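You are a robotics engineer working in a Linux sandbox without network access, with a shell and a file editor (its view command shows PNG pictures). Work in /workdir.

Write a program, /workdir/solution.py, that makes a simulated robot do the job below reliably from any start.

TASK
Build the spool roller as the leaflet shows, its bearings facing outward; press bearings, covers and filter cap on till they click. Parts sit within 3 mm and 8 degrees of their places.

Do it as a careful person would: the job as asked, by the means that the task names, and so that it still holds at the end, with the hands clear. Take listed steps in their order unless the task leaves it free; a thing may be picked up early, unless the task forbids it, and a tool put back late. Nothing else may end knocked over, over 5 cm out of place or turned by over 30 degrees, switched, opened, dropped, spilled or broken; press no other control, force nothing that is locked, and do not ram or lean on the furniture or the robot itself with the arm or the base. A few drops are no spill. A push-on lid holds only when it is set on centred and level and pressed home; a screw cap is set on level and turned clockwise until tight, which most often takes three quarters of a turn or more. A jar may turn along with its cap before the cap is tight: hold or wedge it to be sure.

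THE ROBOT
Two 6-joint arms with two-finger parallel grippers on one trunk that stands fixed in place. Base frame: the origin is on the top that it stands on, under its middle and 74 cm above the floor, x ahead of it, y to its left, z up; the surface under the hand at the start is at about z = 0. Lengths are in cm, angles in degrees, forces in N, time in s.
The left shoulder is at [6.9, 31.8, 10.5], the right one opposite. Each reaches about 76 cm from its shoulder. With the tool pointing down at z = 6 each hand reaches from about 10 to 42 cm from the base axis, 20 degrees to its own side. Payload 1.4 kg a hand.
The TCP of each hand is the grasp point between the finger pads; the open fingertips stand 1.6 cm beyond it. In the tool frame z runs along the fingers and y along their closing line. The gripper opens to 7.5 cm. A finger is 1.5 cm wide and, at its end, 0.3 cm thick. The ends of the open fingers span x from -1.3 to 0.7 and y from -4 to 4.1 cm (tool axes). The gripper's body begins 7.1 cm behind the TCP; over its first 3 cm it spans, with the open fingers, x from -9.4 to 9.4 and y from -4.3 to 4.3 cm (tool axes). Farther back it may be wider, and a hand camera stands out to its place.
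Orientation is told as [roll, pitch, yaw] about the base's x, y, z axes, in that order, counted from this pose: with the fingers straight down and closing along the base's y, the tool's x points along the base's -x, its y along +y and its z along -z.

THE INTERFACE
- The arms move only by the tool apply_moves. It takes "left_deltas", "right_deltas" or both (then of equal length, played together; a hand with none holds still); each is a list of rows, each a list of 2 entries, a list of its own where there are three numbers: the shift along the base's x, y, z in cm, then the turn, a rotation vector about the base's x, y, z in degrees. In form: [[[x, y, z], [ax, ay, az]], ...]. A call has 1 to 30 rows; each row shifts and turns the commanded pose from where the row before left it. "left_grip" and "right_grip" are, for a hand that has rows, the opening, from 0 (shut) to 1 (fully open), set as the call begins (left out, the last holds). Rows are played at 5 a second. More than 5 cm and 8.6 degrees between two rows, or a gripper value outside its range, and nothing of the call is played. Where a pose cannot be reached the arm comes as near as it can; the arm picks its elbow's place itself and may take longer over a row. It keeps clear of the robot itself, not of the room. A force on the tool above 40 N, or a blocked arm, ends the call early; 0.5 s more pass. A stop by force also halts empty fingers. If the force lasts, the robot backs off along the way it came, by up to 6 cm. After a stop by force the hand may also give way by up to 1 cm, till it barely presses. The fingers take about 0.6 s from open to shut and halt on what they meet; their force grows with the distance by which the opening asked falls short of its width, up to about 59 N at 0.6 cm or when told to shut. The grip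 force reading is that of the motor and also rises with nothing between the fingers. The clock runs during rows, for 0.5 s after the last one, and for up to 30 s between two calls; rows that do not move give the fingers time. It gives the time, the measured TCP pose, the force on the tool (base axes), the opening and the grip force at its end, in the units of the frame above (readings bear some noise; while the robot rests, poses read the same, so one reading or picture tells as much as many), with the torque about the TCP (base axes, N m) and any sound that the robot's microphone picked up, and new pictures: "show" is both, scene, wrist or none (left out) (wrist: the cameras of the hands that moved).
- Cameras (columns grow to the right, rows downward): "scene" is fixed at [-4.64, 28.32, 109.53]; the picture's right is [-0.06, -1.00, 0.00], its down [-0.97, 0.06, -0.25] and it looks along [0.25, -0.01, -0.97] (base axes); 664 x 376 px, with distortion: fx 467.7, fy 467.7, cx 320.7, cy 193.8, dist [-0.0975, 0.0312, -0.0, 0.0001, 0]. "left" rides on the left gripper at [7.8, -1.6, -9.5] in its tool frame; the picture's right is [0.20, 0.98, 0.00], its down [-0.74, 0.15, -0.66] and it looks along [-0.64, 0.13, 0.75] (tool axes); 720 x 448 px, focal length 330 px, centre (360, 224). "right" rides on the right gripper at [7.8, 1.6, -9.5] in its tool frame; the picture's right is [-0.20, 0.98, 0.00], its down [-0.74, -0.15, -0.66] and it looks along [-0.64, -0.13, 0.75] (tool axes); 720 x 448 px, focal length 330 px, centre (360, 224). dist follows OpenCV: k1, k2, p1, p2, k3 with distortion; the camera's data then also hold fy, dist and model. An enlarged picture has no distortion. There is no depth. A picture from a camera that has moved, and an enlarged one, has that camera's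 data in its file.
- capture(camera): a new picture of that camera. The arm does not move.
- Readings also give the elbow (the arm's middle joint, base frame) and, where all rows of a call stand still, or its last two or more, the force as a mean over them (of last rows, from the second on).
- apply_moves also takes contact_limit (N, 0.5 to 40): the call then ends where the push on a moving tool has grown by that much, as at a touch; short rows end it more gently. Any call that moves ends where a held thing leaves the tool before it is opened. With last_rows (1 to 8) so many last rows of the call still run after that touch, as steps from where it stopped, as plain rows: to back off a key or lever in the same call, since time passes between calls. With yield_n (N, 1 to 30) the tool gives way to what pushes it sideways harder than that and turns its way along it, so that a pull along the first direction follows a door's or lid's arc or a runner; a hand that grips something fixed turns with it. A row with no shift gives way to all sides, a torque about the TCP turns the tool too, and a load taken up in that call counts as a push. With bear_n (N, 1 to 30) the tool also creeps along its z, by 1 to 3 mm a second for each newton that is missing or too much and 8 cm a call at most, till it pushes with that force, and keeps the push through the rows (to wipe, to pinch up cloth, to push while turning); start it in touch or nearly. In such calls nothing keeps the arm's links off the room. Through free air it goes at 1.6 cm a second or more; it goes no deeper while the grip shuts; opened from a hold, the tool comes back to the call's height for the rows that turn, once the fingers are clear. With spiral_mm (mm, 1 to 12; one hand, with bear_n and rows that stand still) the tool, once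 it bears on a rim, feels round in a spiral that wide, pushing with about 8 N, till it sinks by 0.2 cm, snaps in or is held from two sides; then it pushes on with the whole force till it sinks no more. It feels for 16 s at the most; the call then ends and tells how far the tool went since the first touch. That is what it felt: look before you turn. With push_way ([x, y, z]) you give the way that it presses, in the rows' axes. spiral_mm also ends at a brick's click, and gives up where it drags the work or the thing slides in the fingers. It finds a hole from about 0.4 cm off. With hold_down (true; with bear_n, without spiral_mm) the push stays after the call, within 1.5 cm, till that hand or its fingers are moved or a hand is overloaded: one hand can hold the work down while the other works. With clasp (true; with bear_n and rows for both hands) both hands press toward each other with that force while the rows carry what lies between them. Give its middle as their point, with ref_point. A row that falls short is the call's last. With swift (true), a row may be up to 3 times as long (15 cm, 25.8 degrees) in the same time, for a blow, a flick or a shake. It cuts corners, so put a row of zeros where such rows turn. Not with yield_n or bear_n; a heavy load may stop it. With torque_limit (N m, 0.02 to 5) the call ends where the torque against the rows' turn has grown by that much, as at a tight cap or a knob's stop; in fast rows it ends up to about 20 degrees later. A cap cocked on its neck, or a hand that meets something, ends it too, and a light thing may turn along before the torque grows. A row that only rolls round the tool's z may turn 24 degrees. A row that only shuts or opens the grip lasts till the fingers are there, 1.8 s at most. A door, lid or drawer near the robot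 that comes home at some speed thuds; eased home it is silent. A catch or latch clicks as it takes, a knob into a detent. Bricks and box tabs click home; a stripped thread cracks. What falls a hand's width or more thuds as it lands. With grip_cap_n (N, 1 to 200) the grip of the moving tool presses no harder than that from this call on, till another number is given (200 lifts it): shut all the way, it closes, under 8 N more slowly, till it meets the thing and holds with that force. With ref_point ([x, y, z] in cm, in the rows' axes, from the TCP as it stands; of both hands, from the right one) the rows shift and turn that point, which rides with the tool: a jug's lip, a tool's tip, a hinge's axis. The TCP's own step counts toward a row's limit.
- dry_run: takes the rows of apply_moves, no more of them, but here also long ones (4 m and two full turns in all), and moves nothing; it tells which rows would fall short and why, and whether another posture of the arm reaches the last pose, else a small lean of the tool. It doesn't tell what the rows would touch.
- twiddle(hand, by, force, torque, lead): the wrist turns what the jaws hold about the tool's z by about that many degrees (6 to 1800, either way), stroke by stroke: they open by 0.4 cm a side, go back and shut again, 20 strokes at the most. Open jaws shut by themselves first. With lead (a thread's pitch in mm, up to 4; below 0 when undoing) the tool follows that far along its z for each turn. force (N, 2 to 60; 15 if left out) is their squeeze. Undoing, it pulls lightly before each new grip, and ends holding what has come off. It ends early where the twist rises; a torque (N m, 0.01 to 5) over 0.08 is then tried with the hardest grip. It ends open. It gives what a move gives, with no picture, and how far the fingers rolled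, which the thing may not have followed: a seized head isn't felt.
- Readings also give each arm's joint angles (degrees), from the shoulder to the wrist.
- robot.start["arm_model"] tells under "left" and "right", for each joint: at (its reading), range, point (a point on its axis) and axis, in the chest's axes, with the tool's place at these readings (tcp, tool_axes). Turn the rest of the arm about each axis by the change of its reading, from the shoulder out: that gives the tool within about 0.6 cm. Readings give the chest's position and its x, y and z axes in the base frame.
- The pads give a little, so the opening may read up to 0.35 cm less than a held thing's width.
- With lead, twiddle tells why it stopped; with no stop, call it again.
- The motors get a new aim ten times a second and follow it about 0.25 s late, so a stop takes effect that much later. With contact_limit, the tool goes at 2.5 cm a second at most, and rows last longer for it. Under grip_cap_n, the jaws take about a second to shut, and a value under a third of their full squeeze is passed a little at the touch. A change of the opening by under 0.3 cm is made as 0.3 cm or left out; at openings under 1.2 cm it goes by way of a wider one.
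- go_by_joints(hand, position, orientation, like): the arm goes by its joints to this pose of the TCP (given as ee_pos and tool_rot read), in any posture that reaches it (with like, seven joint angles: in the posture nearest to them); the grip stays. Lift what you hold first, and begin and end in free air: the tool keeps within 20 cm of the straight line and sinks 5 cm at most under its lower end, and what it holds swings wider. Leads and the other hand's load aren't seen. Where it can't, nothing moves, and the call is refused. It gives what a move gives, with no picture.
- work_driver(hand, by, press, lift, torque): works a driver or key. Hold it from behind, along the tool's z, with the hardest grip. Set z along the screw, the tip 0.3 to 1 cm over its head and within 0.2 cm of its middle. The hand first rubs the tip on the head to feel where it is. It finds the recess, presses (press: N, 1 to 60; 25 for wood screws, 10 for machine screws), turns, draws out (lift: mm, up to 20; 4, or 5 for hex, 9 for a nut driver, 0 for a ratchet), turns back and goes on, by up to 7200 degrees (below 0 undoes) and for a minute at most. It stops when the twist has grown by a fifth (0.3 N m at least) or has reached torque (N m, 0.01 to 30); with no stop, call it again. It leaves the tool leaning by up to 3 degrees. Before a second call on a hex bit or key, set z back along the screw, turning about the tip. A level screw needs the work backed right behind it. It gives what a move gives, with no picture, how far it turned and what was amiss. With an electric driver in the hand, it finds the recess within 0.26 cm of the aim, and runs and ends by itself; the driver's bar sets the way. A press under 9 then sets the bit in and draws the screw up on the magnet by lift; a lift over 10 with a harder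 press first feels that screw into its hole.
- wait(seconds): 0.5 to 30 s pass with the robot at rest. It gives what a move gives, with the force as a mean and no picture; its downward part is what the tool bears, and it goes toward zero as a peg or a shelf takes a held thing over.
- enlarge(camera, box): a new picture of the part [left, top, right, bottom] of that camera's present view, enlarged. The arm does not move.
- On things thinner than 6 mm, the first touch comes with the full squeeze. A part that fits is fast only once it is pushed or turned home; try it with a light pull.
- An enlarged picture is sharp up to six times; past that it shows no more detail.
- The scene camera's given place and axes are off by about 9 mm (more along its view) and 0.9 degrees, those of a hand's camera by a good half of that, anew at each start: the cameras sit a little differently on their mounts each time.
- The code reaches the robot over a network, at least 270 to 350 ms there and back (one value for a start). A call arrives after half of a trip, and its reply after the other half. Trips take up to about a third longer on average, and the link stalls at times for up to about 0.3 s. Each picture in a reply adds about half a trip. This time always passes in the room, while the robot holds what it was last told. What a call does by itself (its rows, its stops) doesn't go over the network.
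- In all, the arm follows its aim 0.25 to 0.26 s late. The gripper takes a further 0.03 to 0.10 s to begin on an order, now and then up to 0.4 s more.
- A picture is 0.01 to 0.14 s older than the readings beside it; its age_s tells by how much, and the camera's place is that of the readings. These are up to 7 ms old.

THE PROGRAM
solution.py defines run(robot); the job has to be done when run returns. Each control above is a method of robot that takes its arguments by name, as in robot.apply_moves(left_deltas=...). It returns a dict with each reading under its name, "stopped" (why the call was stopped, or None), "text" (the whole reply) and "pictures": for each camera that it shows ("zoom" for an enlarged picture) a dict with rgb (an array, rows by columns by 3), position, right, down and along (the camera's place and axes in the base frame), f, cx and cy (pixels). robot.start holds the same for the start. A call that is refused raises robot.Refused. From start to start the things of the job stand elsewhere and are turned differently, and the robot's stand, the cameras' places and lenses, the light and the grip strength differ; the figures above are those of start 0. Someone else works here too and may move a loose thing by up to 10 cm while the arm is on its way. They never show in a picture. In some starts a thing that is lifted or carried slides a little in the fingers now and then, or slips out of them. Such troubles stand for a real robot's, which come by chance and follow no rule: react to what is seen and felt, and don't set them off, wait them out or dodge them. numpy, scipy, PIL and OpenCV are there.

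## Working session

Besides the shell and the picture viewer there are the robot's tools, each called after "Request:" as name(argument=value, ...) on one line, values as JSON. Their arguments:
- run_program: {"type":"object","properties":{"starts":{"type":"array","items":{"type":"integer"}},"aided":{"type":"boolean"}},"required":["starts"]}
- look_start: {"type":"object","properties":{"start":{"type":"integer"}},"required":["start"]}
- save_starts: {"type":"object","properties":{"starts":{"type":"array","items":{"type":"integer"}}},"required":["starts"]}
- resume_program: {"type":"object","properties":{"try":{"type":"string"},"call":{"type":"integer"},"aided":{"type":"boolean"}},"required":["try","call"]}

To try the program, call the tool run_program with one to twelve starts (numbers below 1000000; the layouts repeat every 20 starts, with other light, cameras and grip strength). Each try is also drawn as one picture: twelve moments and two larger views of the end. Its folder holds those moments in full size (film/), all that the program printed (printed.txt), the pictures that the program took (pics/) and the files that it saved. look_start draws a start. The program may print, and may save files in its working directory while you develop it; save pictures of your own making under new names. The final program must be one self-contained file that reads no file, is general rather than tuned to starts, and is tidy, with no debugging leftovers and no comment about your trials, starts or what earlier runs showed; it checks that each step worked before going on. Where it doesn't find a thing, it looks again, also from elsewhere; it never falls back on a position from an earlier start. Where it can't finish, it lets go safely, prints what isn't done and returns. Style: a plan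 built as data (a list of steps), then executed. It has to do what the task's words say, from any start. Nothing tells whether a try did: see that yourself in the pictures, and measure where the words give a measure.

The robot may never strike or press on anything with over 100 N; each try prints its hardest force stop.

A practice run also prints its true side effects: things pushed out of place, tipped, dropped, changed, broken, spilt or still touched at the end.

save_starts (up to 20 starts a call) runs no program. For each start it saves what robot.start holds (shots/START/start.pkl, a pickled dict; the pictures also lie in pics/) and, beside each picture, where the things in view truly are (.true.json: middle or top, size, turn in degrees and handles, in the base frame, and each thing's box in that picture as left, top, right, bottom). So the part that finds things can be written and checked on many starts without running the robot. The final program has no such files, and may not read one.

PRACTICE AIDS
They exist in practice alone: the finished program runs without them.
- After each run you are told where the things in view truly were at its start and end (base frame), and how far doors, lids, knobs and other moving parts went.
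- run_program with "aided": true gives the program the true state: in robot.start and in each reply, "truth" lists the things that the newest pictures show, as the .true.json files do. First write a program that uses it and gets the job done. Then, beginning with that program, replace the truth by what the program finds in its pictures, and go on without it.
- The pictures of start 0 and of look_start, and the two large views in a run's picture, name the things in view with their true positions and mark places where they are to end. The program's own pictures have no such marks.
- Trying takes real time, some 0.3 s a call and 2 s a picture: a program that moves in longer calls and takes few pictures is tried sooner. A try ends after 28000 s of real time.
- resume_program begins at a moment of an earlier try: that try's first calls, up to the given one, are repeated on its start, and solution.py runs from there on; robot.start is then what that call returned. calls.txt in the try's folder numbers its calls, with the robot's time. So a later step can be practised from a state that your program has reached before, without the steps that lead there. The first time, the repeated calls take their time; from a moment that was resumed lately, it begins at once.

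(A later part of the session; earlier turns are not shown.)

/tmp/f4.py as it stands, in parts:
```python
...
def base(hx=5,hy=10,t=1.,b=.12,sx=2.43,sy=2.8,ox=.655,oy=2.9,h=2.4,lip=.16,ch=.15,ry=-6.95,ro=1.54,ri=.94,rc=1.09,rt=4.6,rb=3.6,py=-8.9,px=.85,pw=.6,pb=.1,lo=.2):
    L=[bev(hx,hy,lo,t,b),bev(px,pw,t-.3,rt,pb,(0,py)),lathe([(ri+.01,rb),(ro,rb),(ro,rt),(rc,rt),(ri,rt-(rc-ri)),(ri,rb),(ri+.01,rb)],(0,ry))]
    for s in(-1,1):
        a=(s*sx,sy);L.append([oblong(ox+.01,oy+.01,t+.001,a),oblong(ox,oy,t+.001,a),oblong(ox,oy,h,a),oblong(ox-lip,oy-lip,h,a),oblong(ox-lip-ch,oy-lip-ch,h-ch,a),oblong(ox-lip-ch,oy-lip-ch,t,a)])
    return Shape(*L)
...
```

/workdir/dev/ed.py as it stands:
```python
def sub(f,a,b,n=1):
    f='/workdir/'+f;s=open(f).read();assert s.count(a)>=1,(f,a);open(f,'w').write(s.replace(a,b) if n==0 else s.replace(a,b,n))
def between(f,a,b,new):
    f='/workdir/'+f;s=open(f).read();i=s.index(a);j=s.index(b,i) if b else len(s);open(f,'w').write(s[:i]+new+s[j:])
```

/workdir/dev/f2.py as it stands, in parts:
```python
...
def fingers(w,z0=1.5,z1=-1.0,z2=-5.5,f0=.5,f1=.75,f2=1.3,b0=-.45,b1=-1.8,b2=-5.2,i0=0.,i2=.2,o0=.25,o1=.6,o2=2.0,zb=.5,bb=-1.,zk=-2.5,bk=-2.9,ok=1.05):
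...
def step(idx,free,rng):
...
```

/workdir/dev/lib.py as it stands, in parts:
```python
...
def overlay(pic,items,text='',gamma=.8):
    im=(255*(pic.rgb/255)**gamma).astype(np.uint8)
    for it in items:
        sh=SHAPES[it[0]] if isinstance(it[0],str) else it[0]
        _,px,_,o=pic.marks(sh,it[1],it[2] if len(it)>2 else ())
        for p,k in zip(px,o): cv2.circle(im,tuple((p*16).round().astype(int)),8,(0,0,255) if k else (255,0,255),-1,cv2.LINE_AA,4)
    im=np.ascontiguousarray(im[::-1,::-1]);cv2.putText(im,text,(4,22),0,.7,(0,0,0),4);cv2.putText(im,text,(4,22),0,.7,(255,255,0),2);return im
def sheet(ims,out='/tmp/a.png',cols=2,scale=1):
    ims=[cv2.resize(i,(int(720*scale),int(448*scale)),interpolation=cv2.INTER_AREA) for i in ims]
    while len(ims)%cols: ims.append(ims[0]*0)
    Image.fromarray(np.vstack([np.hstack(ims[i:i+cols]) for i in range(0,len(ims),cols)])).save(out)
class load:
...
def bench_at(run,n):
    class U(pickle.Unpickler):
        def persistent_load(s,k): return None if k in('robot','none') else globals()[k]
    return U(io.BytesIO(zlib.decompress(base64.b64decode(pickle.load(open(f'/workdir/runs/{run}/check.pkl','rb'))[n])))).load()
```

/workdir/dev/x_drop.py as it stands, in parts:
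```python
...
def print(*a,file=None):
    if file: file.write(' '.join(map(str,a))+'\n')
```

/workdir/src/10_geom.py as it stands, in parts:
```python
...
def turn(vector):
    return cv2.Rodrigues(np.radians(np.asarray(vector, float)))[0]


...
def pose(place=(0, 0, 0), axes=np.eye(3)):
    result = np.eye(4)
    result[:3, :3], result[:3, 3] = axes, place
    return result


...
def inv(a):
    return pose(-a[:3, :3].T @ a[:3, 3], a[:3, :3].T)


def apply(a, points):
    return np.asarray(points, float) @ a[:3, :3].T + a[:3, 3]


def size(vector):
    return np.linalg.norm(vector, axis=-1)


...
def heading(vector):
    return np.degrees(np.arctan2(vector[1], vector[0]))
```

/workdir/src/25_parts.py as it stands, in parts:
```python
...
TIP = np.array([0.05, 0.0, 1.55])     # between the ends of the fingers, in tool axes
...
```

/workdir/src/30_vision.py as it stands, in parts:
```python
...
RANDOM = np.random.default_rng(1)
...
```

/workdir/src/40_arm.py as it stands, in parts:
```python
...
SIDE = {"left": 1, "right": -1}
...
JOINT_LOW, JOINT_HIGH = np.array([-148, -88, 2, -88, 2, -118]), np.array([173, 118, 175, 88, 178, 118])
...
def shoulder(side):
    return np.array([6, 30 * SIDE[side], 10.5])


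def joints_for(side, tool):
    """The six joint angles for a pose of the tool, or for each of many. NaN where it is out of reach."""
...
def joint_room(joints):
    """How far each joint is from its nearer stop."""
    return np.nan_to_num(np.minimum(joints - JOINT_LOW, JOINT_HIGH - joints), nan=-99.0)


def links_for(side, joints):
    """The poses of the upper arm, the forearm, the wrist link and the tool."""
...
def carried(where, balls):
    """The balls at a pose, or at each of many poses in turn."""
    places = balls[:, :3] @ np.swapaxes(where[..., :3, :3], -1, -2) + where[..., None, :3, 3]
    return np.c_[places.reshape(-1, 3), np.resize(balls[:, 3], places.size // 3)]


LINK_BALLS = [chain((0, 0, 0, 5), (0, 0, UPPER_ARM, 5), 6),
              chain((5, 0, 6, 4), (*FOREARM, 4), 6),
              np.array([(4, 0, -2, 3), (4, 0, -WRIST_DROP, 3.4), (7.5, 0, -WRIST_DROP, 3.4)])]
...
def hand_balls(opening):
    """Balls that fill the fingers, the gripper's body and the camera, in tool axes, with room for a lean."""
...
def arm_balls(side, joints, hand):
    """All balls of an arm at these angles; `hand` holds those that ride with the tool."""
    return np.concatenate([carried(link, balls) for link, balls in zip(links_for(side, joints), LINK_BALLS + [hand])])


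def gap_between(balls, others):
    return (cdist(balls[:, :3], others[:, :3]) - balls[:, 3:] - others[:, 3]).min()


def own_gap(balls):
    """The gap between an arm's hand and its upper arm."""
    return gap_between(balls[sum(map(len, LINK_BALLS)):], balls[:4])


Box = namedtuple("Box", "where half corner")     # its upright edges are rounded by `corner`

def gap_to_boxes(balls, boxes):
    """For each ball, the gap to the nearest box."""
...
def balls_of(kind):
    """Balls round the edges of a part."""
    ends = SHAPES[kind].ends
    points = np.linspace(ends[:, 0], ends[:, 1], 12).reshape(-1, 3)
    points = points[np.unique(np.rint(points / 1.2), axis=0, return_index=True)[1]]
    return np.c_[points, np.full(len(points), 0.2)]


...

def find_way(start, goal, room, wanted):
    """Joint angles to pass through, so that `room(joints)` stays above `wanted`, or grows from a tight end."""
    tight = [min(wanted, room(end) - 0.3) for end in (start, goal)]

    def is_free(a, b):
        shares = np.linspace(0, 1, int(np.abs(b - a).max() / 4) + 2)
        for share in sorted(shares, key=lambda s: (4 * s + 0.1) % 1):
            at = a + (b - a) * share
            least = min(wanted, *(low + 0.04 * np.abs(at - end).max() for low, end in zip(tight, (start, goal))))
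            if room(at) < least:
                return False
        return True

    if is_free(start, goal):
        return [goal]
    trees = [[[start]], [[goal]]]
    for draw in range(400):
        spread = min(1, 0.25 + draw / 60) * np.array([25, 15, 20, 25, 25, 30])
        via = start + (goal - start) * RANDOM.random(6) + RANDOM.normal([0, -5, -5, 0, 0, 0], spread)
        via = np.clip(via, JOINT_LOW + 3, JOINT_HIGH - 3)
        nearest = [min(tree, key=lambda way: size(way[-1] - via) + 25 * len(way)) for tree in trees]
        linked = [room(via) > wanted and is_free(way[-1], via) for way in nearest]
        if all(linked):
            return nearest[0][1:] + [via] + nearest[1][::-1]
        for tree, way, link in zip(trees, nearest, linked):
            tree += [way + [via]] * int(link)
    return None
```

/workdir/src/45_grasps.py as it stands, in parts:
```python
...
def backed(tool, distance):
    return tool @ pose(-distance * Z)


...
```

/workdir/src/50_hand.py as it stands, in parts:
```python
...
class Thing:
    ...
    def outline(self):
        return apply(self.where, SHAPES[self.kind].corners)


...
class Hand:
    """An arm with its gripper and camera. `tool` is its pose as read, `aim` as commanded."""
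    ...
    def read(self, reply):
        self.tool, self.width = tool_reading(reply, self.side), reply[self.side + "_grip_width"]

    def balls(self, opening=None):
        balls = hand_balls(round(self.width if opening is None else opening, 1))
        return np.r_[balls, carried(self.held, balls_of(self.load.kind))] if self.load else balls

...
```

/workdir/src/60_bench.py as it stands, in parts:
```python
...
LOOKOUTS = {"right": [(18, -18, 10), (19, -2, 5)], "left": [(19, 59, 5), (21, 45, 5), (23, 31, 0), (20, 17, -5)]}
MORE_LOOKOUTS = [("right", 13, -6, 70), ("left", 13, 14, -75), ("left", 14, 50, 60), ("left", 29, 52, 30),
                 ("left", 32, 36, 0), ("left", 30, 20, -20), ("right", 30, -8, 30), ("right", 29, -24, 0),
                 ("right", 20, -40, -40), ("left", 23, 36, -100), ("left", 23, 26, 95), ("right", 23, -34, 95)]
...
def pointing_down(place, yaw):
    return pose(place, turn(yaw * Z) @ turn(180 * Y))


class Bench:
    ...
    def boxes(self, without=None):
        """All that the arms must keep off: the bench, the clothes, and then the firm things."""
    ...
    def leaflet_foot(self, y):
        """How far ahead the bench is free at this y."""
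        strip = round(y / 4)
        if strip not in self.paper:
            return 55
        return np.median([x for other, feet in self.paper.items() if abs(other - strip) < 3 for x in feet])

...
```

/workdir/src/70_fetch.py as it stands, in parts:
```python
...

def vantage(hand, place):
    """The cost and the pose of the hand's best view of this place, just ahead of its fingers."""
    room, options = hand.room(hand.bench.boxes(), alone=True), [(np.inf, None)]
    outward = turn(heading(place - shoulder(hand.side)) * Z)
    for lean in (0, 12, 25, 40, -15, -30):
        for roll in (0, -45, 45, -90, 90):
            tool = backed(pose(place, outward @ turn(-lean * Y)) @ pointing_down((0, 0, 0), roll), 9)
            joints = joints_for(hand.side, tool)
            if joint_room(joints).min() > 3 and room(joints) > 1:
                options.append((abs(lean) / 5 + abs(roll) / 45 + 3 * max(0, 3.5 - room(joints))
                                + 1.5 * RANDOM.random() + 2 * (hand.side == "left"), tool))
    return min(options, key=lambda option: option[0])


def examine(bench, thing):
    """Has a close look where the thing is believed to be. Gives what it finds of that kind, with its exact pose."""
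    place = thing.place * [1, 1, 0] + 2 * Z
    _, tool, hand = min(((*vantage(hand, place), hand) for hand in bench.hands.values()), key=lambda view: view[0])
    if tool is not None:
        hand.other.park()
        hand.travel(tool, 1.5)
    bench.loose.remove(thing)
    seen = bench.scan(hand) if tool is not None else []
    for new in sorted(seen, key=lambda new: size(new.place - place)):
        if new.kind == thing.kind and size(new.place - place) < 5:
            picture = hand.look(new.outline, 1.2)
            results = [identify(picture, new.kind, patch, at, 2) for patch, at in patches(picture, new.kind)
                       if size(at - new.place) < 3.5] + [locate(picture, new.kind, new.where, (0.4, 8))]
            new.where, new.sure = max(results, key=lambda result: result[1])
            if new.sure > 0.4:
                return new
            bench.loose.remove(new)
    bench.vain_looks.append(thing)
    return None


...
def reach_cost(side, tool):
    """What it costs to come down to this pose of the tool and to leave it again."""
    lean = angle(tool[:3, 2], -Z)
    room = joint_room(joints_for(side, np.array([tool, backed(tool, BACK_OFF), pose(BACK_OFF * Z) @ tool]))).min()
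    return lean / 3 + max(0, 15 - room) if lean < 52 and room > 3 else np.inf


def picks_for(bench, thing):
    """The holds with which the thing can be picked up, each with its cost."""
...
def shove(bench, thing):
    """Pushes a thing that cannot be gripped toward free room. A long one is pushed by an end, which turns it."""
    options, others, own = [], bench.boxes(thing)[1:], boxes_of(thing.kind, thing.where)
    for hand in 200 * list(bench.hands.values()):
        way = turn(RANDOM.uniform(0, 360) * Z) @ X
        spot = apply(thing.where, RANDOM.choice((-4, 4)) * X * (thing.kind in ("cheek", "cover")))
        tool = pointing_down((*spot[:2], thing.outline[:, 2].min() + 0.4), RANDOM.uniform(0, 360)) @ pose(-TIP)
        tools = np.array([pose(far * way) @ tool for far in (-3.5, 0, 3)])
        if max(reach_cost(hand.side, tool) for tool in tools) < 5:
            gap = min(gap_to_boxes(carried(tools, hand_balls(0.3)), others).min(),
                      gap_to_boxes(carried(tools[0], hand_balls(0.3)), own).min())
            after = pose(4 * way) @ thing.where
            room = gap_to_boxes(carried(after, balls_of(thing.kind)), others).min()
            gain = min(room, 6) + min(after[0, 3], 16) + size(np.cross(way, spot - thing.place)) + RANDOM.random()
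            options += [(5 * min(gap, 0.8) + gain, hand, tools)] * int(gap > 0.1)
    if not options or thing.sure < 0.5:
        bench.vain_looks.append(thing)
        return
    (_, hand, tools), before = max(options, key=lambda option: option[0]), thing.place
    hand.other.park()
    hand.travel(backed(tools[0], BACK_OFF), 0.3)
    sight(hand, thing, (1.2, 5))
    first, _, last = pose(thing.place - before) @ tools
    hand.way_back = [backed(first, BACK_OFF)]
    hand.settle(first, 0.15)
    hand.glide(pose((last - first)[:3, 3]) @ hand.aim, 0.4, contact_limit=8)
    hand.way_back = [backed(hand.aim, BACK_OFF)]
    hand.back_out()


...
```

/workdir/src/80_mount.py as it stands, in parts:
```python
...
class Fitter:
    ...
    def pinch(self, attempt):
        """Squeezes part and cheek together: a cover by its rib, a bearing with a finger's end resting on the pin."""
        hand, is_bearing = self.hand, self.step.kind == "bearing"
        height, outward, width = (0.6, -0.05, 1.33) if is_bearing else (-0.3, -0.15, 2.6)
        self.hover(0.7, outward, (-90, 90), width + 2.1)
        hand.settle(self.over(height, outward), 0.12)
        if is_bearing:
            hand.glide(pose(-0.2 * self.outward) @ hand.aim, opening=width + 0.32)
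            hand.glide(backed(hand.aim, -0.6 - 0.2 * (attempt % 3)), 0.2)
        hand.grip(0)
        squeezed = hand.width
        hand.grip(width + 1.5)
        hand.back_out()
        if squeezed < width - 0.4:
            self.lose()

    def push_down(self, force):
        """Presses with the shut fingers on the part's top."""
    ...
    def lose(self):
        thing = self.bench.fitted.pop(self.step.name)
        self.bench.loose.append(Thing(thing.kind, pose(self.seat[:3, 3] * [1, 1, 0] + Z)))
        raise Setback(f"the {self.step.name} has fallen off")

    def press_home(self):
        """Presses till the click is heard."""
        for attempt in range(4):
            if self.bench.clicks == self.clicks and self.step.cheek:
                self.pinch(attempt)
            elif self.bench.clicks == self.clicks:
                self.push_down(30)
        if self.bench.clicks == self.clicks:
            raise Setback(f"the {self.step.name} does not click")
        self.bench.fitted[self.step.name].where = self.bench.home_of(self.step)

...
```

```bash
cd /workdir; cat > /tmp/e.py <<'E'
exec(open('dev/ed.py').read())
sub('src/40_arm.py','''    """Joint angles to pass through, so that `room(joints)` stays above `wanted`, or grows from a tight end."""
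''','''    """Joint angles to pass through, so that `room(joints)` stays above `wanted`, or grows from a tight end.
    Detours keep near the robot if they can."""
''')
sub('src/40_arm.py','''    if is_free(start, goal):
''','''    def ahead(joints):
        return links_for("left", joints)[-1][0, 3]

    if is_free(start, goal):
''')
sub('src/40_arm.py','''    for draw in range(400):
''','''    for draw in range(600):
''')
sub('src/40_arm.py','''        nearest = [min(tree''','''        if ahead(via) > max(ahead(start), ahead(goal), 32) + draw / 30:
            continue
        nearest = [min(tree''')
between('src/70_fetch.py','def vantage(','def examine','''def leaning(side, place, lean, roll):
    """A pose of the tool at this place, with the fingers leant away from the shoulder."""
    outward = turn(heading(place - shoulder(side)) * Z)
    return pose(place, outward @ turn(-lean * Y)) @ pointing_down((0, 0, 0), roll)


def vantage(hand, place):
    """The cost and the pose of the hand's best view of this place, just ahead of its fingers."""
    room, options = hand.room(hand.bench.boxes(), alone=True), [(np.inf, None)]
    for lean in (0, 12, 25, 40, -15, -30):
        for roll in (0, -45, 45, -90, 90):
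            tool = backed(leaning(hand.side, place, lean, roll), 9)
            joints = joints_for(hand.side, tool)
            if joint_room(joints).min() > 3 and room(joints) > 1:
                options.append((abs(lean) / 5 + abs(roll) / 45 + 3 * max(0, 3.5 - room(joints))
                                + 1.5 * RANDOM.random() + 2 * (hand.side == "left"), tool))
    return min(options, key=lambda option: option[0])


''')
between('src/70_fetch.py','    for hand in 200 * list','    if not options or thing.sure','''    for hand in 400 * list(bench.hands.values()):
        way = turn(RANDOM.uniform(0, 360) * Z) @ X
        spot = apply(thing.where, RANDOM.choice((-4, 4)) * X * (thing.kind in ("cheek", "cover")))
        spot[2] = thing.outline[:, 2].min() + 0.4
        tool = leaning(hand.side, spot, RANDOM.choice((0, 0, 15, 30)), RANDOM.uniform(-110, 110)) @ pose(-TIP)
        tools = np.array([pose(far * way) @ tool for far in (-3.5, 0, 4)])
        cost = max(reach_cost(hand.side, tool) for tool in tools)
        if cost < np.inf:
            gap = min(gap_to_boxes(carried(tools, hand_balls(0.3)), others).min(),
                      gap_to_boxes(carried(tools[0], hand_balls(0.3)), own).min(),
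                      *(own_gap(arm_balls(hand.side, at, hand_balls(0.3))) for at in joints_for(hand.side, tools)))
            after = pose(4 * way) @ thing.where
            room = gap_to_boxes(carried(after, balls_of(thing.kind)), others).min()
            gain = min(room, 6) - 2 * max(0, abs(after[0, 3] - 24) - 8) + size(np.cross(way, spot - thing.place))
            options += [(5 * min(gap, 0.8) + gain - cost / 4 + RANDOM.random(), hand, tools)] * int(gap > 0.1)
''')
E
python3 /tmp/e.py; cat > dev/t_map.py <<'E'
exec(open('/workdir/dev/lib.py').read())
b=bench_at('026_start37',418);print({k:round(b.leaflet_foot(4*k)) for k in sorted(b.paper)},b.base[:3,3])
class Stop(Exception): pass
def park(h): raise Stop
Hand.park=park
b.loose=[t for t in b.loose if not(t.kind=='cheek')]
for kind in sys.argv[1:]:
  print(kind)
  for x in range(54,4,-6):
    row=''
    for y in range(60,-31,-10):
      for yaw in (0,45,90,135):
        t=Thing(kind,pose((x,y,1.2),turn(yaw*Z)));c='P'
        if not picks_for(b,t):
            try: shove(b,t);c='.'
            except Stop: c='s'
        row+=c
      row+=' '
    print('%2d'%x,row)
E
time python3 dev/t_map.py cheek cover bearing
```

```text
{np.int64(0): 52, np.int64(1): 52, np.int64(2): 52, np.int64(3): 52, np.int64(4): 52, np.int64(5): 52, np.int64(6): 52, np.int64(7): 52, np.int64(8): 52, np.int64(9): 52, np.int64(10): 52, np.int64(11): 52} [28.07 26.26 -0.73]
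cheek
54 ssss sssP .... ...s ss.. .... sss. PPPs PPPP PPsP 
48 PPPs PPPP PPsP PPsP PPsP PPPP PPPP PPPP PPPP PPPP 
42 PPss PPPP PPPP PPPP PPPP PPPP PPPP PPPP PPPP PPPP 
36 PPPP PPPP PPPP PPPP PPPP PPPP PPPP PPPP PPPP PPPP 
30 PPPP PPPP PPPP PPPP PPPP PPPP PPPP PPPP PPPP PPPP 
24 PPPP PPPP PPPP PPPP PPPP PPPP PPPP PPPP PPPP PPPP 
18 PPPP PPPP PPPP PPPP PPPP PPPP PPPP PPPP PPPP PPPP 
12 PPPP PPPP PPPP ssss PPPP PPPP PPPP PPPP PPPP ssss 
 6 PPPP PPPP .PPP ssss PPPP PPPP PPsP PPPP sPPP ssss 
cover
54 PPss PssP .... ...s Ps.. .... PsP. PPPP PPPP PPsP 
48 PPPs PPPP PPPP PPPP PPPP PPPP PPPP PPPP PPPP PPPP 
42 PPPP PPPP PPPP PPPP PPPP PPPP PPPP PPPP PPPP PPPP 
36 PPPP PPPP PPPP PPPP PPPP PPPP PPPP PPPP PPPP PPPP 
30 PPPP PPPP PPPP PPPP PPPP PPPP PPPP PPPP PPPP PPPP 
24 PPPP PPPP PPPP sPPP PPPP PPPP PPPP PPPP PPPP PPPP 
18 PPPP PPPP PPPP sPPP PPPP PPPP PPPP PPPP PPPP PPPP 
12 PPPP PPPP PPPP ssss PPPP PPPP PPPP PPPP PPPP ssss 
 6 PPPP PPPP PPPP ssss PPPP PPPP PPsP PPPP PPPP ssss 
bearing
54 ssss ssss .... .... .... .... .... ssss sPsP sPsP 
48 ssss PsPs sPsP PPPP PPPP PsPs ssss PPPP PPPP PPPP 
42 .... PPPP PPPP PPPP PPPP PPPP PPPP PPPP PPPP PPPP 
36 PPPP PPPP PPPP PPPP PPPP PPPP PPPP PPPP PPPP PPPP 
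30 PPPP PPPP PPPP PPPP PPPP PPPP PPPP PPPP PPPP PPPP 
24 PPPP PPPP PPPP .... PPPP PPPP PPPP PPPP PPPP PPPP 
18 PPPP PPPP PPPP PPPP PPPP PPPP PPPP PPPP PPPP PPPP 
12 PPPP PPPP PPPP ssss PPPP PPPP PPPP PPPP PPPP ssss 
 6 PPPP PPPP .... ssss ssss PPPP .... PPPP ssss ssss 
real	2m44.897s
user	2m31.065s
sys	0m13.993s
```

```bash
cd /workdir; grep -n -E "SETBACK in play|stopped|blocked|force" runs/026_start33/log.txt | cut -c1-330 | head -12; grep -v "^$" runs/026_start33/calls.txt | grep -i -E "stop|block" | head
```

```text
121:  SETBACK in play the cheek slipped out of the left hand 
460:  SETBACK in play the cheek slipped out of the left hand 
530: #248 t436 l 2 (0,) {'grip_cap_n': 40} [35.74 20.07  2.59] err [0. 0. 0.] F [ 0.4 -0.8  0.6] w 0.59 42.6 stops so far: 1, the hardest at 45 N | stopped in row 2 (left hand): the force on the tool passed its limit at 45 N (the readings are from after the stop); the commanded pose is now the measured one
706:  SETBACK in play the bearing slipped out of the right hand stops so far: 1, the hardest at 45 N
903:  SETBACK in play the bearing slipped out of the right hand stops so far: 1, the hardest at 45 N
961:  SETBACK in play the right hand fell short right hand out of reach, approached as far as the arm can: row 16 (row 16: the arm can't take that pose from this posture; short by 1.0 cm and 2.0 degrees) | stops so far: 1, the hardest at 45 N
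1022:  SETBACK in play the right hand fell short right hand out of reach, approached as far as the arm can: row 8 (row 8: joint 4 at its end (1 is at the shoulder); short by 0.7 cm and 3.0 degrees) | stops so far: 1, the hardest at 45 N
1029:  SETBACK in play the right hand fell short right hand out of reach, approached as far as the arm can: row 13 (row 13: joint 4 at its end (1 is at the shoulder); short by 0.5 cm and 4.0 degrees) | stops so far: 1, the hardest at 45 N
1216:  SETBACK in play the cover slipped out of the left hand stops so far: 1, the hardest at 45 N
1315:  SETBACK in play the cover slipped out of the right hand stops so far: 1, the hardest at 45 N
1407:  SETBACK in play the cover slipped out of the left hand stops so far: 1, the hardest at 45 N
1670:  SETBACK in play the bearing slipped out of the right hand stops so far: 1, the hardest at 45 N
```

```bash
cd /workdir; F=runs/026_start33/log.txt; c(){ sed -n "$1p" $F | sed "s/  */ /g; s/ () {}//; s/stops so far.*N//; s/\b0\././g" | cut -c1-${2:-170}; echo ...; }; c 515,531; grep -n "stops so far: 2" $F | head -1 | cut -c1-600; n=$(grep -n "stops so far: 2" $F | head -1 | cut -d: -f1); c $((n-12)),$((n-1)); c 955,960; c 1016,1036
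```

```text
 #236 t421 l 4 [36.18 20.15 2.63] err [ .15 -.01 .34] F [.2 .9 . ] w 2.44 .1 
 #237 t422 l 2 [36.08 20.15 2.34] err [ .2 -.02 .39] F [ 2.3 -.2 .8] w 2.44 .0 
 pic 104 left f 618
 follow cheek sure .54 at [34.83 15.59 .48] tilt 8 moved [-.18 -.07 .07 -.78 .33 .18]
 #239 t425 l 2 [36.08 20.16 2.35] err [.43 .03 .44] F [ 1.9 -1.6 3.3] w 2.44 .1 
 #240 t426 l 2 [36.05 20.13 2.34] err [.64 .04 .48] F [2.8 .4 2.6] w 2.44 .0 
 #241 t427 l 2 [35.97 20.15 2.34] err [.68 .07 .47] F [ 1.1 -.2 3.6] w 2.44 .0 
 #242 t428 l 2 [35.89 20.17 2.38] err [.62 .11 .48] F [ 1.7 -.1 2.7] w 2.44 .0 
 pic 105 left f 615
 follow cheek sure .54 at [34.7 15.58 .55] tilt 9 moved [-.14 -.01 .06 -.42 .92 .45]
 #244 t431 l 2 [35.82 20.09 2.35] err [.67 .06 .46] F [ .2 -.4 2.2] w 2.44 .1 
 #245 t432 l 2 [35.83 20.13 2.35] err [.7 .06 .44] F [ 1.2 -1.1 3.8] w 2.44 .0 
 #246 t433 l 2 [35.8 20.13 2.33] err [.69 .05 .39] F [.6 .4 3.2] w 2.44 .0 
 pic 106 left f 612
 follow cheek sure .55 at [34.58 15.53 .54] tilt 10 moved [-.12 -.05 -.01 -.29 .81 .02]
 #248 t436 l 2 (0,) {'grip_cap_n': 40} [35.74 20.07 2.59] err [. . .] F [ .4 -.8 .6] w .59 42.6  (the readings are from after the stop); the commanded pose is now the mea
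 #249 t438 l 6 [35.66 20.13 6.58] err [-.08 .06 -.51] F [-.2 -1.3 -.9] w .59 42.8 
...
2629:  SETBACK in play stopped in row 2 (left hand): the arm was blocked (hand on the robot's body); the commanded pose is now the measured one stops so far: 2, the hardest at 45 N | stopped in row 2 (left hand): the arm was blocked (hand on the robot's body); the commanded pose is now the measured one
 identify cap sure .75 at [19.43 46.12 1.94] tilt 24
 locate cap sure .75 at [19.43 46.12 1.94] tilt 24 moved [-.03 -.05 .13 -.3 -.74 -.44]
ROUTE cap [('l', 4, 'mount')] cpu 6
TAKE left cap mount [19.43 46.12 1.94]
 #1309 t2314 l 20 (4.5,) {} [17.07 45.56 7.15] err [ .01 -.06 -.01] F [ .9 .5 -.4] w 4.51 .1 
 pic 524 left f 765
 follow cap sure .74 at [17.84 46.52 2.61] tilt 22 moved [-1.58 .4 .67 .5 3.08 .89]
 #1311 t2316 l 3 [16.65 46.2 6. ] err [.07 .03 .19] F [-.2 -.2 .8] w 4.51 .0 
 pic 525 left f 1047
 follow cap sure .76 at [17.91 46.44 2.64] tilt 22 moved [ .07 -.08 .03 .34 .02 -.66]
 #1313 t2319 l 4 [17.03 46.14 4.36] err [-.4 -.17 .58] F [-2.8 -.6 10.1] w 4.51 .0 
SETBACK stopped in row 2 (left hand): the arm was blocked (hand on the robot's body); the commanded pose is now the measured one
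...
 #463 t799 l 20 (None,) {} [20.73 -4.46 7.85] err [-.27 .09 -.3 ] F [-1.4 .6 -.2] w 2.04 28.5 
 pic 187 left f 1506
 locate bearing sure .58 at [20.26 -5.25 6.97] tilt 38 moved [ .01 .02 -. -.44 -.46 .61]
HELD left slip [ .14 . -.02 1.04 .03 -.04]
TAKE right bearing mount [20.26 -5.25 6.97]
SETBACK the right hand fell short
...
===== CHECKPOINT 474 begin second near bearing
 pic 197 left f 1521
 locate bearing sure .60 at [20.28 -5.25 6.98] tilt 38 moved [-. . -. .14 .16 -.13]
HELD left slip [ .14 . -.02 1.36 .03 -1.22]
ROUTE bearing [('l', 26, 'lying'), ('r', 9, 'mount'), ('l', 0, 'mount')] cpu 3
SETBACK the right hand fell short
 SETBACK in play the right hand fell short right hand out of reach, approached as far as the arm can: row 8 (row 8: joint 4 at its end (1 is at the shoulder); short by .7
===== CHECKPOINT 476 begin second near bearing
 pic 198 left f 1521
 locate bearing sure .64 at [20.37 -5.29 7.01] tilt 38 moved [ . -. . .04 .07 .07]
HELD left slip [ .14 . -.02 1.34 .03 -1.32]
ROUTE bearing [('l', 26, 'lying'), ('r', 9, 'mount'), ('l', 0, 'mount')] cpu 3
SETBACK the right hand fell short
 SETBACK in play the right hand fell short right hand out of reach, approached as far as the arm can: row 13 (row 13: joint 4 at its end (1 is at the shoulder); short by 
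===== CHECKPOINT 478 begin second near bearing
 pic 199 left f 1521
 locate bearing sure .61 at [20.35 -5.29 7. ] tilt 38 moved [-. . -. .08 .05 -.31]
HELD left slip [ .14 . -.02 1.08 .03 -1.13]
ROUTE bearing [('l', 26, 'lying'), ('r', 9, 'mount'), ('l', 0, 'mount')] cpu 3
 #480 t888 r 4 (None,) {} [ 17.36 -27.38 13.95] err [-1.64 -.38 -.05] F [1. 1.4 .1] w 1.89 .0 
 #481 t890 l 7 (None,) {} [25.45 -7.87 7.62] err [-.01 -.05 .23] F [-.4 .9 1.2] w 2.04 27.5 
...
```

```bash
cd /workdir; cat > /tmp/t.py <<'E'
exec(open('/workdir/dev/lib.py').read())
P=load('026_start33');t=P.L[525]['tool'].copy();t[:3,3]=[17.03,46.14,4.3]
j=joints_for('left',t);B=arm_balls('left',j,hand_balls(4.5));n=sum(map(len,LINK_BALLS));print(t,j,own_gap(B))
D=cdist(B[n:,:3],B[:n,:3])-B[n:,3:]-B[:n,3]
for k in range(12): i=D[:,k].argmin();print(k,B[k],D[i,k].round(1),hand_balls(4.5)[i],B[n+i])
print([(n,P.L[n]['side'],P.L[n]['tool'][:3,3]) for n in range(526,531)])
E
python3 /tmp/t.py; ls runs/026_start33 runs/026_start33/film; F=runs/026_start33/log.txt; sed -n 2630,2660p $F | grep -E "ROUTE|#|SETB" | cut -c1-130
```

```text
[[ 0.93  0.02  0.36 17.03]
 [-0.02 -0.99  0.11 46.14]
 [ 0.36 -0.11 -0.93  4.3 ]
 [ 0.    0.    0.    1.  ]] [-86.35 -28.02 151.15  48.8   69.3   95.36] 3.268115165811631
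0 [ 6.13 32.   10.5   5.  ] 3.3 [-8.   3.  -8.6  2.2] [ 6.54 42.35  9.05  2.2 ]
1 [ 5.97 29.52 15.16  5.  ] 6.3 [ -4.4    0.   -17.5    3.99] [ 6.61 44.31 18.92  3.99]
2 [ 5.81 27.04 19.82  5.  ] 8.3 [ -4.4    0.   -17.5    3.99] [ 6.61 44.31 18.92  3.99]
3 [ 5.65 24.57 24.48  5.  ] 11.5 [ -4.4    0.   -17.5    3.99] [ 6.61 44.31 18.92  3.99]
4 [ 5.5  22.09 29.14  5.  ] 15.5 [ -4.4    0.   -17.5    3.99] [ 6.61 44.31 18.92  3.99]
5 [ 5.34 19.62 33.81  5.  ] 19.9 [ -4.4    0.   -17.5    3.99] [ 6.61 44.31 18.92  3.99]
6 [ 5.81 27.07 36.1   4.  ] 16.4 [ -4.4    0.   -17.5    3.99] [ 6.61 44.31 18.92  3.99]
7 [ 6.02 30.33 33.97  4.  ] 12.6 [ -4.4    0.   -17.5    3.99] [ 6.61 44.31 18.92  3.99]
8 [ 6.23 33.59 31.84  4.  ] 8.8 [ -4.4    0.   -17.5    3.99] [ 6.61 44.31 18.92  3.99]
9 [ 6.44 36.85 29.7   4.  ] 5.1 [ -4.4    0.   -17.5    3.99] [ 6.61 44.31 18.92  3.99]
10 [ 6.64 40.11 27.57  4.  ] 1.6 [ -4.4    0.   -17.5    3.99] [ 6.61 44.31 18.92  3.99]
11 [ 6.85 43.37 25.44  4.  ] -1.4 [ -4.4    0.   -17.5    3.99] [ 6.61 44.31 18.92  3.99]
[(526, 'left', array([18.01, 46.28, 10.62])), (527, 'left', array([18.01, 46.28, 10.62])), (528, 'left', array([16.78, 45.77,  7.22])), (529, 'left', array([16.79, 46.26,  5.67])), (530, 'left', array([17.49, 46.26,  3.59]))]
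runs/026_start33:
calls.txt
check.pkl
film
film.png
log.pkl
log.txt
pics
printed.txt
solution.py

runs/026_start33/film:
00_0s.png
01_77s.png
02_141s.png
03_281s.png
04_544s.png
05_720s.png
06_981s.png
07_1209s.png
08_1630s.png
09_2113s.png
10_2344s.png
11_2583s.png
 #1315 t2323 l 6 () {} [15.94 45.7   7.41] err [ 0.11 -0.15 -0.56] F [ 0.4  0.6 -0.4] w 4.51 0.0 stops so far: 2, the hardest at 4
 #1316 t2326 l 13 (1.5,) {} [18.01 46.28 10.62] err [ 0.1  -0.16 -0.38] F [-0.3 -0.8  0.5] w 1.52 0.0 stops so far: 2, the hardest
ROUTE cap [('l', 5, 'mount')] cpu 4
 #1319 t2335 l 9 (4.5,) {} [16.78 45.77  7.22] err [-0.01 -0.11 -0.06] F [0.3 0.4 0.8] w 4.51 0.0 stops so far: 2, the hardest at 
 #1321 t2338 l 3 () {} [16.79 46.26  5.67] err [0.1  0.03 0.04] F [0.3 0.3 0.6] w 4.51 0.1 stops so far: 2, the hardest at 45 N
 #1323 t2340 l 4 () {} [17.69 46.38  3.78] err [0.14 0.09 0.2 ] F [-0.5 -0.2  0.6] w 4.51 0.0 stops so far: 2, the hardest at 45 N
 #1324 t2341 l 2 () {} [17.58 46.32  3.46] err [0.16 0.13 0.07] F [0.1 0.2 0. ] w 4.51 0.0 stops so far: 2, the hardest at 45 N
 #1325 t2342 l 2 () {} [17.56 46.32  3.46] err [ 0.17  0.16 -0.05] F [-0.5  0.4 -0.5] w 4.51 0.1 stops so far: 2, the hardest at 4
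 #1326 t2344 l 2 () {} [17.49 46.26  3.59] err [ 0.11  0.13 -0.05] F [ 0.9  1.  -0.1] w 4.51 0.0 stops so far: 2, the hardest at 4
 #1328 t2347 l 2 (0,) {'grip_cap_n': 20} [17.47 46.22  3.59] err [ 0.09  0.09 -0.05] F [0.1 0.  0.4] w 3.03 18.8 stops so far: 2, 
 #1329 t2349 l 6 () {} [17.48 45.97  7.85] err [ 0.1  -0.16 -0.29] F [-0.4 -0.6 -1. ] w 3.03 18.7 stops so far: 2, the hardest at 
```

```bash
cd /workdir; python3 - <<'E'
exec(open('/workdir/dev/lib.py').read())
ims=[np.array(Image.open('runs/026_start33/film/10_2344s.png').convert('RGB'))]
for run,ns in (('026_start34',None),):
    P=load(run);c=[]
    for n in range(len(P)):
        e=P.L[n]
        for at in ((6,42,4),(6,-42,4)):
            a=apply(inv(e['eye']),np.array(at,float));px=a[:2]/a[2]*e['f']+[e['cx'],e['cy']]
            if a[2]>0 and e['f']<340 and (px>40).all() and (px<[680,408]).all(): c.append((size(a),n,at,px.round()))
    c.sort(key=lambda x:x[0]);print(c[:8])
    last=[]
    for _,n,at,px in c:
        if all(size(P.L[n]['tool'][:3,3]-l)>4 for l in last) and len(ims)<4:
            last.append(P.L[n]['tool'][:3,3]);p=P[n];cv2.circle(p.rgb,tuple(px.astype(int)),5,(255,0,0),2);ims.append(overlay(p,[],str(n)))
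sheet(ims,cols=2,scale=.9)
E
```

```text
[(np.float64(27.273606109749725), 200, (6, 42, 4), array([583., 314.])), (np.float64(27.852360098005136), 208, (6, 42, 4), array([601., 317.])), (np.float64(27.878041040975923), 201, (6, 42, 4), array([596., 317.])), (np.float64(27.965075382336344), 207, (6, 42, 4), array([599., 317.])), (np.float64(27.967498945152848), 203, (6, 42, 4), array([599., 317.])), (np.float64(28.00853326191407), 202, (6, 42, 4), array([596., 314.])), (np.float64(28.116588193646454), 204, (6, 42, 4), array([593., 311.])), (np.float64(28.164229852170877), 206, (6, 42, 4), array([595., 309.]))]
```

View /tmp/a.png

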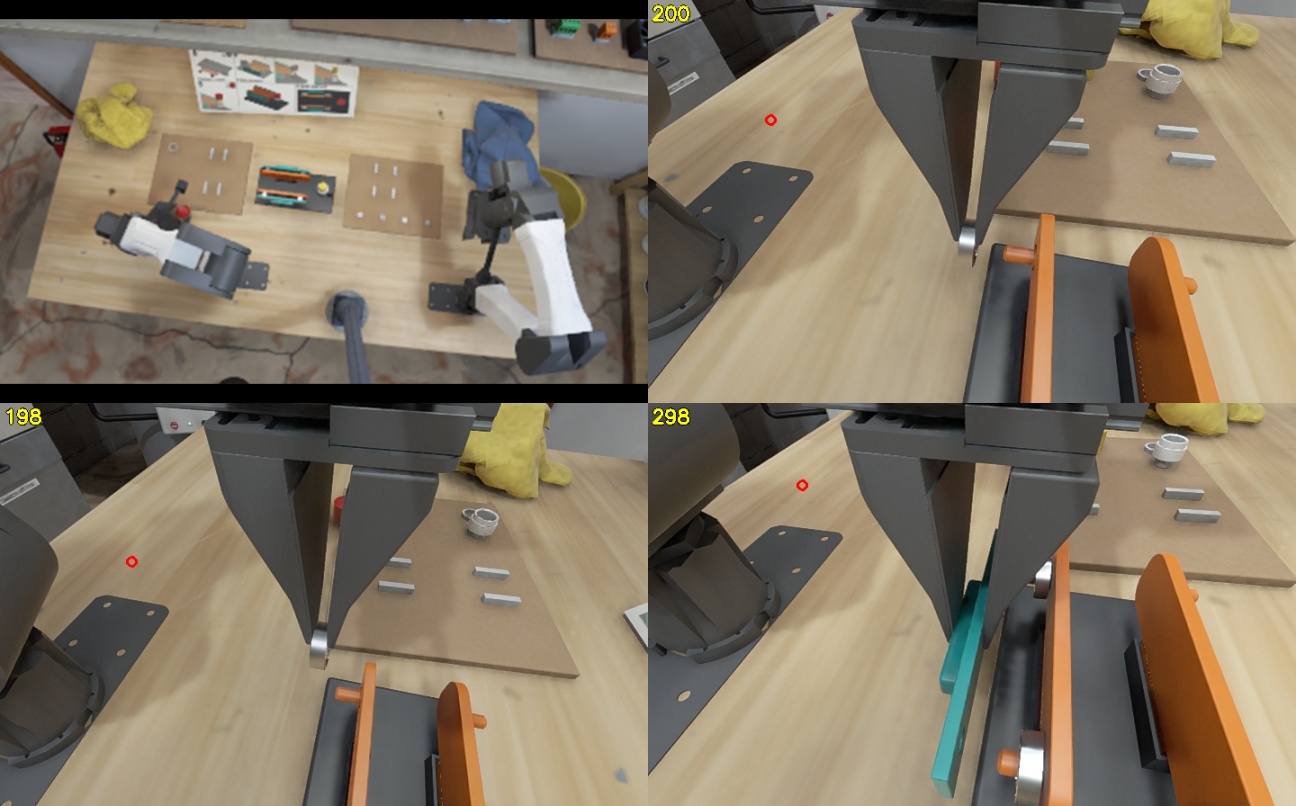

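```bash
cd /workdir; F=runs/026_start33/log.txt; c(){ sed -n "$1p" $F | grep -E "^( #|SETB|ROUTE|TAKE|=====)" | sed "s/  */ /g; s/ () {}//; s/stops so far.*N//; s/\b0\././g; s/ F .*//" | cut -c1-${2:-170}; echo ...; }; c 962,990; sed -n '/^def find_meeting/,/^def plan_route/p' src/45_grasps.py; cat dev/t_route.py
```

```text
===== CHECKPOINT 465 begin second near bearing
ROUTE bearing [('l', 26, 'lying'), ('r', 9, 'mount'), ('l', 0, 'mount')] cpu 3
SETBACK the right hand finds no way
===== CHECKPOINT 466 begin second near bearing
ROUTE bearing [('l', 26, 'lying'), ('r', 9, 'mount'), ('l', 0, 'mount')] cpu 3
SETBACK the right hand finds no way
===== CHECKPOINT 467 begin second near bearing
ROUTE bearing [('l', 26, 'lying'), ('r', 9, 'mount'), ('l', 17, 'mount')] cpu 3
SETBACK the right hand finds no way
===== CHECKPOINT 468 begin second near bearing
ROUTE bearing [('l', 26, 'lying'), ('r', 9, 'mount'), ('l', 0, 'mount')] cpu 3
SETBACK the right hand finds no way
===== CHECKPOINT 469 begin second near bearing
ROUTE bearing [('l', 26, 'lying'), ('r', 9, 'mount'), ('l', 0, 'mount')] cpu 3
...
def find_meeting(kind, grasps, boxes, rounds=4):
    """A low pose of the part at which both hands have their grasps (a dict by side), and its cost."""
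    def reach_cost(parts):
        cost = parts[:, 2, 3] + 0.25 * size(parts[:, :2, 3] - MEETING_SPOT)
        for side, grasp in grasps.items():
            for distance in (0, BACK_OFF):
                room = joint_room(joints_for(side, parts @ backed(grasp.tool, distance)))
                cost += 0.02 * (np.maximum(18 - room, 0) ** 2).sum(1) + 100 * (room.min(1) < 5)
        return cost

    def room_cost(parts):
        balls = np.concatenate([balls_of(kind)] + [carried(backed(grasp.tool, distance), hand_balls(grasp.gap)[-50:])
                                                   for grasp in grasps.values() for distance in (0, BACK_OFF)])
        gaps = gap_to_boxes(carried(parts, balls), boxes).reshape(len(parts), -1).min(1)
        return 4 * np.maximum(3 - gaps, 0) + 100 * (gaps < 1.2)

    def scattered(places, turns):
        parts = np.tile(np.eye(4), (len(places), 1, 1))
        parts[:, :3, 3], parts[:, :3, :3] = places, turns
        return parts

    parts = scattered(RANDOM.uniform(MEETING_LOW, MEETING_HIGH, (8000, 3)), Rotation.random(8000, RANDOM).as_matrix())
    parts = parts[np.argsort(reach_cost(parts) - parts[:, 2, 3])[:150]]
    for spread in 0.75 ** np.arange(rounds * 2):
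        costs = reach_cost(parts) + room_cost(parts)
        order = np.argsort(costs)
        best, cost = parts[order[0]], costs[order[0]]
        seeds = parts[np.repeat(order[:10], 10)]
        turns = Rotation.from_rotvec(RANDOM.normal(0, 0.2 * spread, (100, 3))).as_matrix() @ seeds[:, :3, :3]
        places = np.clip(RANDOM.normal(seeds[:, :3, 3], 3 * spread), MEETING_LOW, MEETING_HIGH)
        parts = np.r_[seeds[::10], scattered(places, turns)]
    return best, cost if cost < 100 else np.inf


@lru_cache(None)
def takers(kind, giving):
    """The grasps, by number, with which the other hand can take over from this one, each with a rough cost."""
    options, grasps = [], GRASPS[kind]
    for number, taking in enumerate(grasps):
        spread = angle(grasps[giving].tool[:3, 2], taking.tool[:3, 2])
        gap = hands_fit(grasps[giving], taking) if spread > 55 else 0
        if gap > 0.05:
            options.append((number, 8 + taking.cost + max(0, spread - 110) / 6 + 40 * max(0, 0.4 - gap)))
    return options


def plan_route(kind, starts, toll, end_cost, boxes):
exec(open('/workdir/dev/lib.py').read())
class B(Bench):
    def __init__(s,bx,by): s.base=pose((bx,by,0));s.loose=[];s.fitted={st.name:Thing(st.kind,st.seat) for st in PLAN[:8]};s.paper={k:[48] for k in range(0,11)};s.surveyed=True;s.vain_looks=[];s.clothes=[];s.hands={"left":type("H",(),{"lens":type("L",(),{"eye":MNT["left"]})})}
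def test(kind,place,yaw,tilt,bx=23.8,by=16,step=None):
    b=B(bx,by);st=step or [s for s in PLAN if s.kind==kind][-1];t=Thing(kind,pose(place,turn(yaw*Z)@turn(tilt*X)));t0=time.time()
    mc=lru_cache(None)(lambda side,n:mounting(b,st,GRASPS[kind][n])[0] if side=='left' else np.inf)
    S=picks_for(b,t);r=plan_route(kind,S,lambda h:0,lambda h:mc(*h[-1]),b.boxes(t));G=GRASPS[kind]
    print(kind,place,yaw,tilt,len(S),r and [(s[0],n,G[n].name) for s,n in r],r and ['gap %.2f z %.0f c %.0f'%(hands_fit(G[a[1]],G[c[1]]),*(lambda m:(m[0][2,3],m[1]))(find_meeting(kind,{a[0]:G[a[1]],c[0]:G[c[1]]},b.boxes()))) for a,c in zip(r,r[1:])],'%.0fs'%(time.time()-t0))
if __name__=='__main__':
    for kind,tilts in (('cheek',(153,226)),('cover',(0,90,134,180))):
        for tilt in tilts:
            for yaw in (10,100,190,280): test(kind,(16,3,1.2),yaw,tilt)
```

```bash
cd /workdir; cat > /tmp/e.py <<'E'
exec(open('dev/ed.py').read())
between('src/40_arm.py','def own_gap','Box = namedtuple','')
sub('src/40_arm.py','''

def find_way(''','''FEET = [Box(pose(shoulder(side) * [1, 1, 0]), (6, 11.5, 9), 0) for side in SIDE]


def own_gap(balls):
    """The gap between an arm's hand and its upper arm or its foot."""
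    hand = balls[sum(map(len, LINK_BALLS)):]
    return min(gap_between(hand, balls[:4]), gap_to_boxes(hand, FEET).min())


def find_way(''')
sub('src/40_arm.py','JOINT_LOW + 3, JOINT_HIGH - 3','JOINT_LOW + 10, JOINT_HIGH - 10')
E
python3 /tmp/e.py; cat > /tmp/t.py <<'E'
exec(open('/workdir/dev/lib.py').read())
b=bench_at('026_start33',465);h=b.hands['right'];j=joints_for('right',h.aim);print(h.aim,j)
room=h.room(b.boxes());berth=pointing_down((19,-27,14),0);g=joints_for('right',berth);print(room(j),room(g),g)
B=arm_balls('right',j,h.balls());print(own_gap(B),gap_to_boxes(B[2:],b.boxes()).min())
for w in (2.5,2.5,2.5,1.5,1.5): t0=time.time();print(w,find_way(j,g,room,w),time.time()-t0)
E
python3 /tmp/t.py
```

```text
[[ -0.3   -0.29   0.91  19.71]
 [  0.74   0.54   0.41 -20.03]
 [ -0.61   0.79   0.05  39.88]
 [  0.     0.     0.     1.  ]] [-132.27  -40.84  119.39  194.83   66.68 -128.8 ]
4.637398455507263 0.3206619695035311 [  9.78 -20.87 118.1   82.76  90.     9.78]
4.637398455507263 11.988507003420917
2.5 [array([ 23.24, -41.  ,  60.47,  78.  ,  24.25, -60.14]), array([ 32.01, -21.68,  83.22,  78.  ,  45.87,  -5.53]), array([  9.78, -20.87, 118.1 ,  82.76,  90.  ,   9.78])] 2.530519723892212
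2.5 None 3.3814587593078613
2.5 None 3.4695136547088623
1.5 [array([-89.28, -23.29,  80.34,  78.  ,  31.03, -76.51]), array([-76.43, -39.15,  91.73,  78.  ,  48.9 , -85.6 ]), array([-25.37, -37.91,  94.93,  78.  ,  71.92, -86.85]), array([  9.78, -20.87, 118.1 ,  82.76,  90.  ,   9.78])] 3.293062210083008
1.5 [array([ 39.82, -20.38,  73.03,  78.  , 153.01,  26.8 ]), array([  9.78, -20.87, 118.1 ,  82.76,  90.  ,   9.78])] 0.7958590984344482
```

```bash
cd /workdir; cat > /tmp/e.py <<'E'
exec(open('dev/ed.py').read())
between('src/40_arm.py','    def ahead(joints):','    if is_free(start, goal)','''    def strays(via, leeway):
        *ends, tool = (links_for("left", joints)[-1] for joints in (start, goal, via))
        limits = np.max([end[::2, 3] for end in ends] + [(32, 20)], 0) + leeway     # ahead and up
        return (tool[::2, 3] > limits).any() or not np.allclose(joints_for("left", tool), via)

''')
sub('src/40_arm.py','''        if ahead(via) > max(ahead(start), ahead(goal), 32) + draw / 30:''','''        if strays(via, draw / 40):''')
# pinch
sub('src/80_mount.py','''        """Squeezes part and cheek together: a cover by its rib, a bearing with a finger's end resting on the pin."""''','''        """Squeezes part and cheek together: a cover by its rib, a bearing with a finger's end resting on the pin.
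        Tells whether the part was between the fingers."""''')
sub('src/80_mount.py','''(0.6, -0.05, 1.33) if is_bearing''','''((0.55, 0.35, 0.75, 0.5)[attempt], -0.05, 1.33) if is_bearing''')
sub('src/80_mount.py','''        if squeezed < width - 0.4:
            self.lose()
''','''        return squeezed > width - 0.4
''')
between('src/80_mount.py','''        for attempt in range(4):
            if self.bench.clicks == self.clicks and''','''        if self.bench.clicks == self.clicks:
            raise''','''        misses = 0
        for attempt in range(4):
            if self.bench.clicks > self.clicks:
                break
            if self.step.cheek:
                misses += not self.pinch(attempt)
            else:
                self.push_down(30)
            if misses == 2:
                self.lose()
''')
E
python3 /tmp/e.py; cat > /tmp/t.py <<'E'
exec(open('/workdir/dev/lib.py').read())
for s in SIDE:
  for x,y,yaw in [(19,31*SIDE[s]+4,0)]+LOOKOUTS[s]+[l[1:] for l in MORE_LOOKOUTS if l[0]==s]:
    print(s[0],x,y,yaw,'%.1f'%own_gap(arm_balls(s,joints_for(s,pointing_down((x,y,14),yaw)),hand_balls(1.5))),end=' | ')
E
python3 /tmp/t.py; for r in runs/02[456]_*; do grep -A14 -E "press .*bearing" $r/log.txt | grep -E "opening|\(0,\)" | sed 's/.* w \([0-9.]*\) [0-9.]* */\1/; s/stops so.*N//; s/heard.*/S/' | tr '\n' ' '; done
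```

```text
l 19 35 0 0.9 | l 19 59 5 13.9 | l 21 45 5 6.2 | l 23 31 0 2.0 | l 20 17 -5 5.0 | l 13 14 -75 2.2 | l 14 50 60 3.9 | l 29 52 30 7.9 | l 32 36 0 6.0 | l 30 20 -20 5.7 | l 23 36 -100 7.6 | l 23 26 95 8.3 | r 19 -27 0 0.3 | r 18 -18 10 3.6 | r 19 -2 5 13.5 | r 13 -6 70 5.3 | r 30 -8 30 8.2 | r 29 -24 0 4.9 | r 20 -40 -40 2.1 | r 23 -34 95 8.3 | 1.61 1.3S 1.64 1.33S 1.64 1.3S 1.64 1.33S 1.64 1.32S 1.65 1.32S 1.65 1.33S 1.65 1.33S 1.65 1.32S 1.65 1.32 1.65 1.32S 1.65 1.32S 1.64 1.32S 1.66 1.32S 1.66 1.32S 1.66 1.32S 1.63 1.33S 1.63 1.33S 1.6 1.33S 1.63 1.33S 1.64 1.32S 1.64 1.32S 1.62 1.32S 1.62 1.32S 1.66 1.33S 1.62 0.61 1.66 1.33S 1.66 1.33S 1.66 1.33S 1.63 1.33S 1.63 1.29 1.63 0.61 1.63 1.33S 1.63 1.33S 1.65 1.33S 1.62 1.33S 1.65 1.33S 1.62 1.33S 1.66 1.33S 1.66 1.33S 1.63 1.33S 1.63 1.31S 1.63 0.5 1.65 0.5 1.66 1.33S 1.66 1.33S 1.63 1.33S 1.63 1.33S 1.65 1.31S 1.65 1.33S 1.65 1.33S 1.62 1.32S 1.62 1.32S 1.62 1.32 1.62 1.34S 
```

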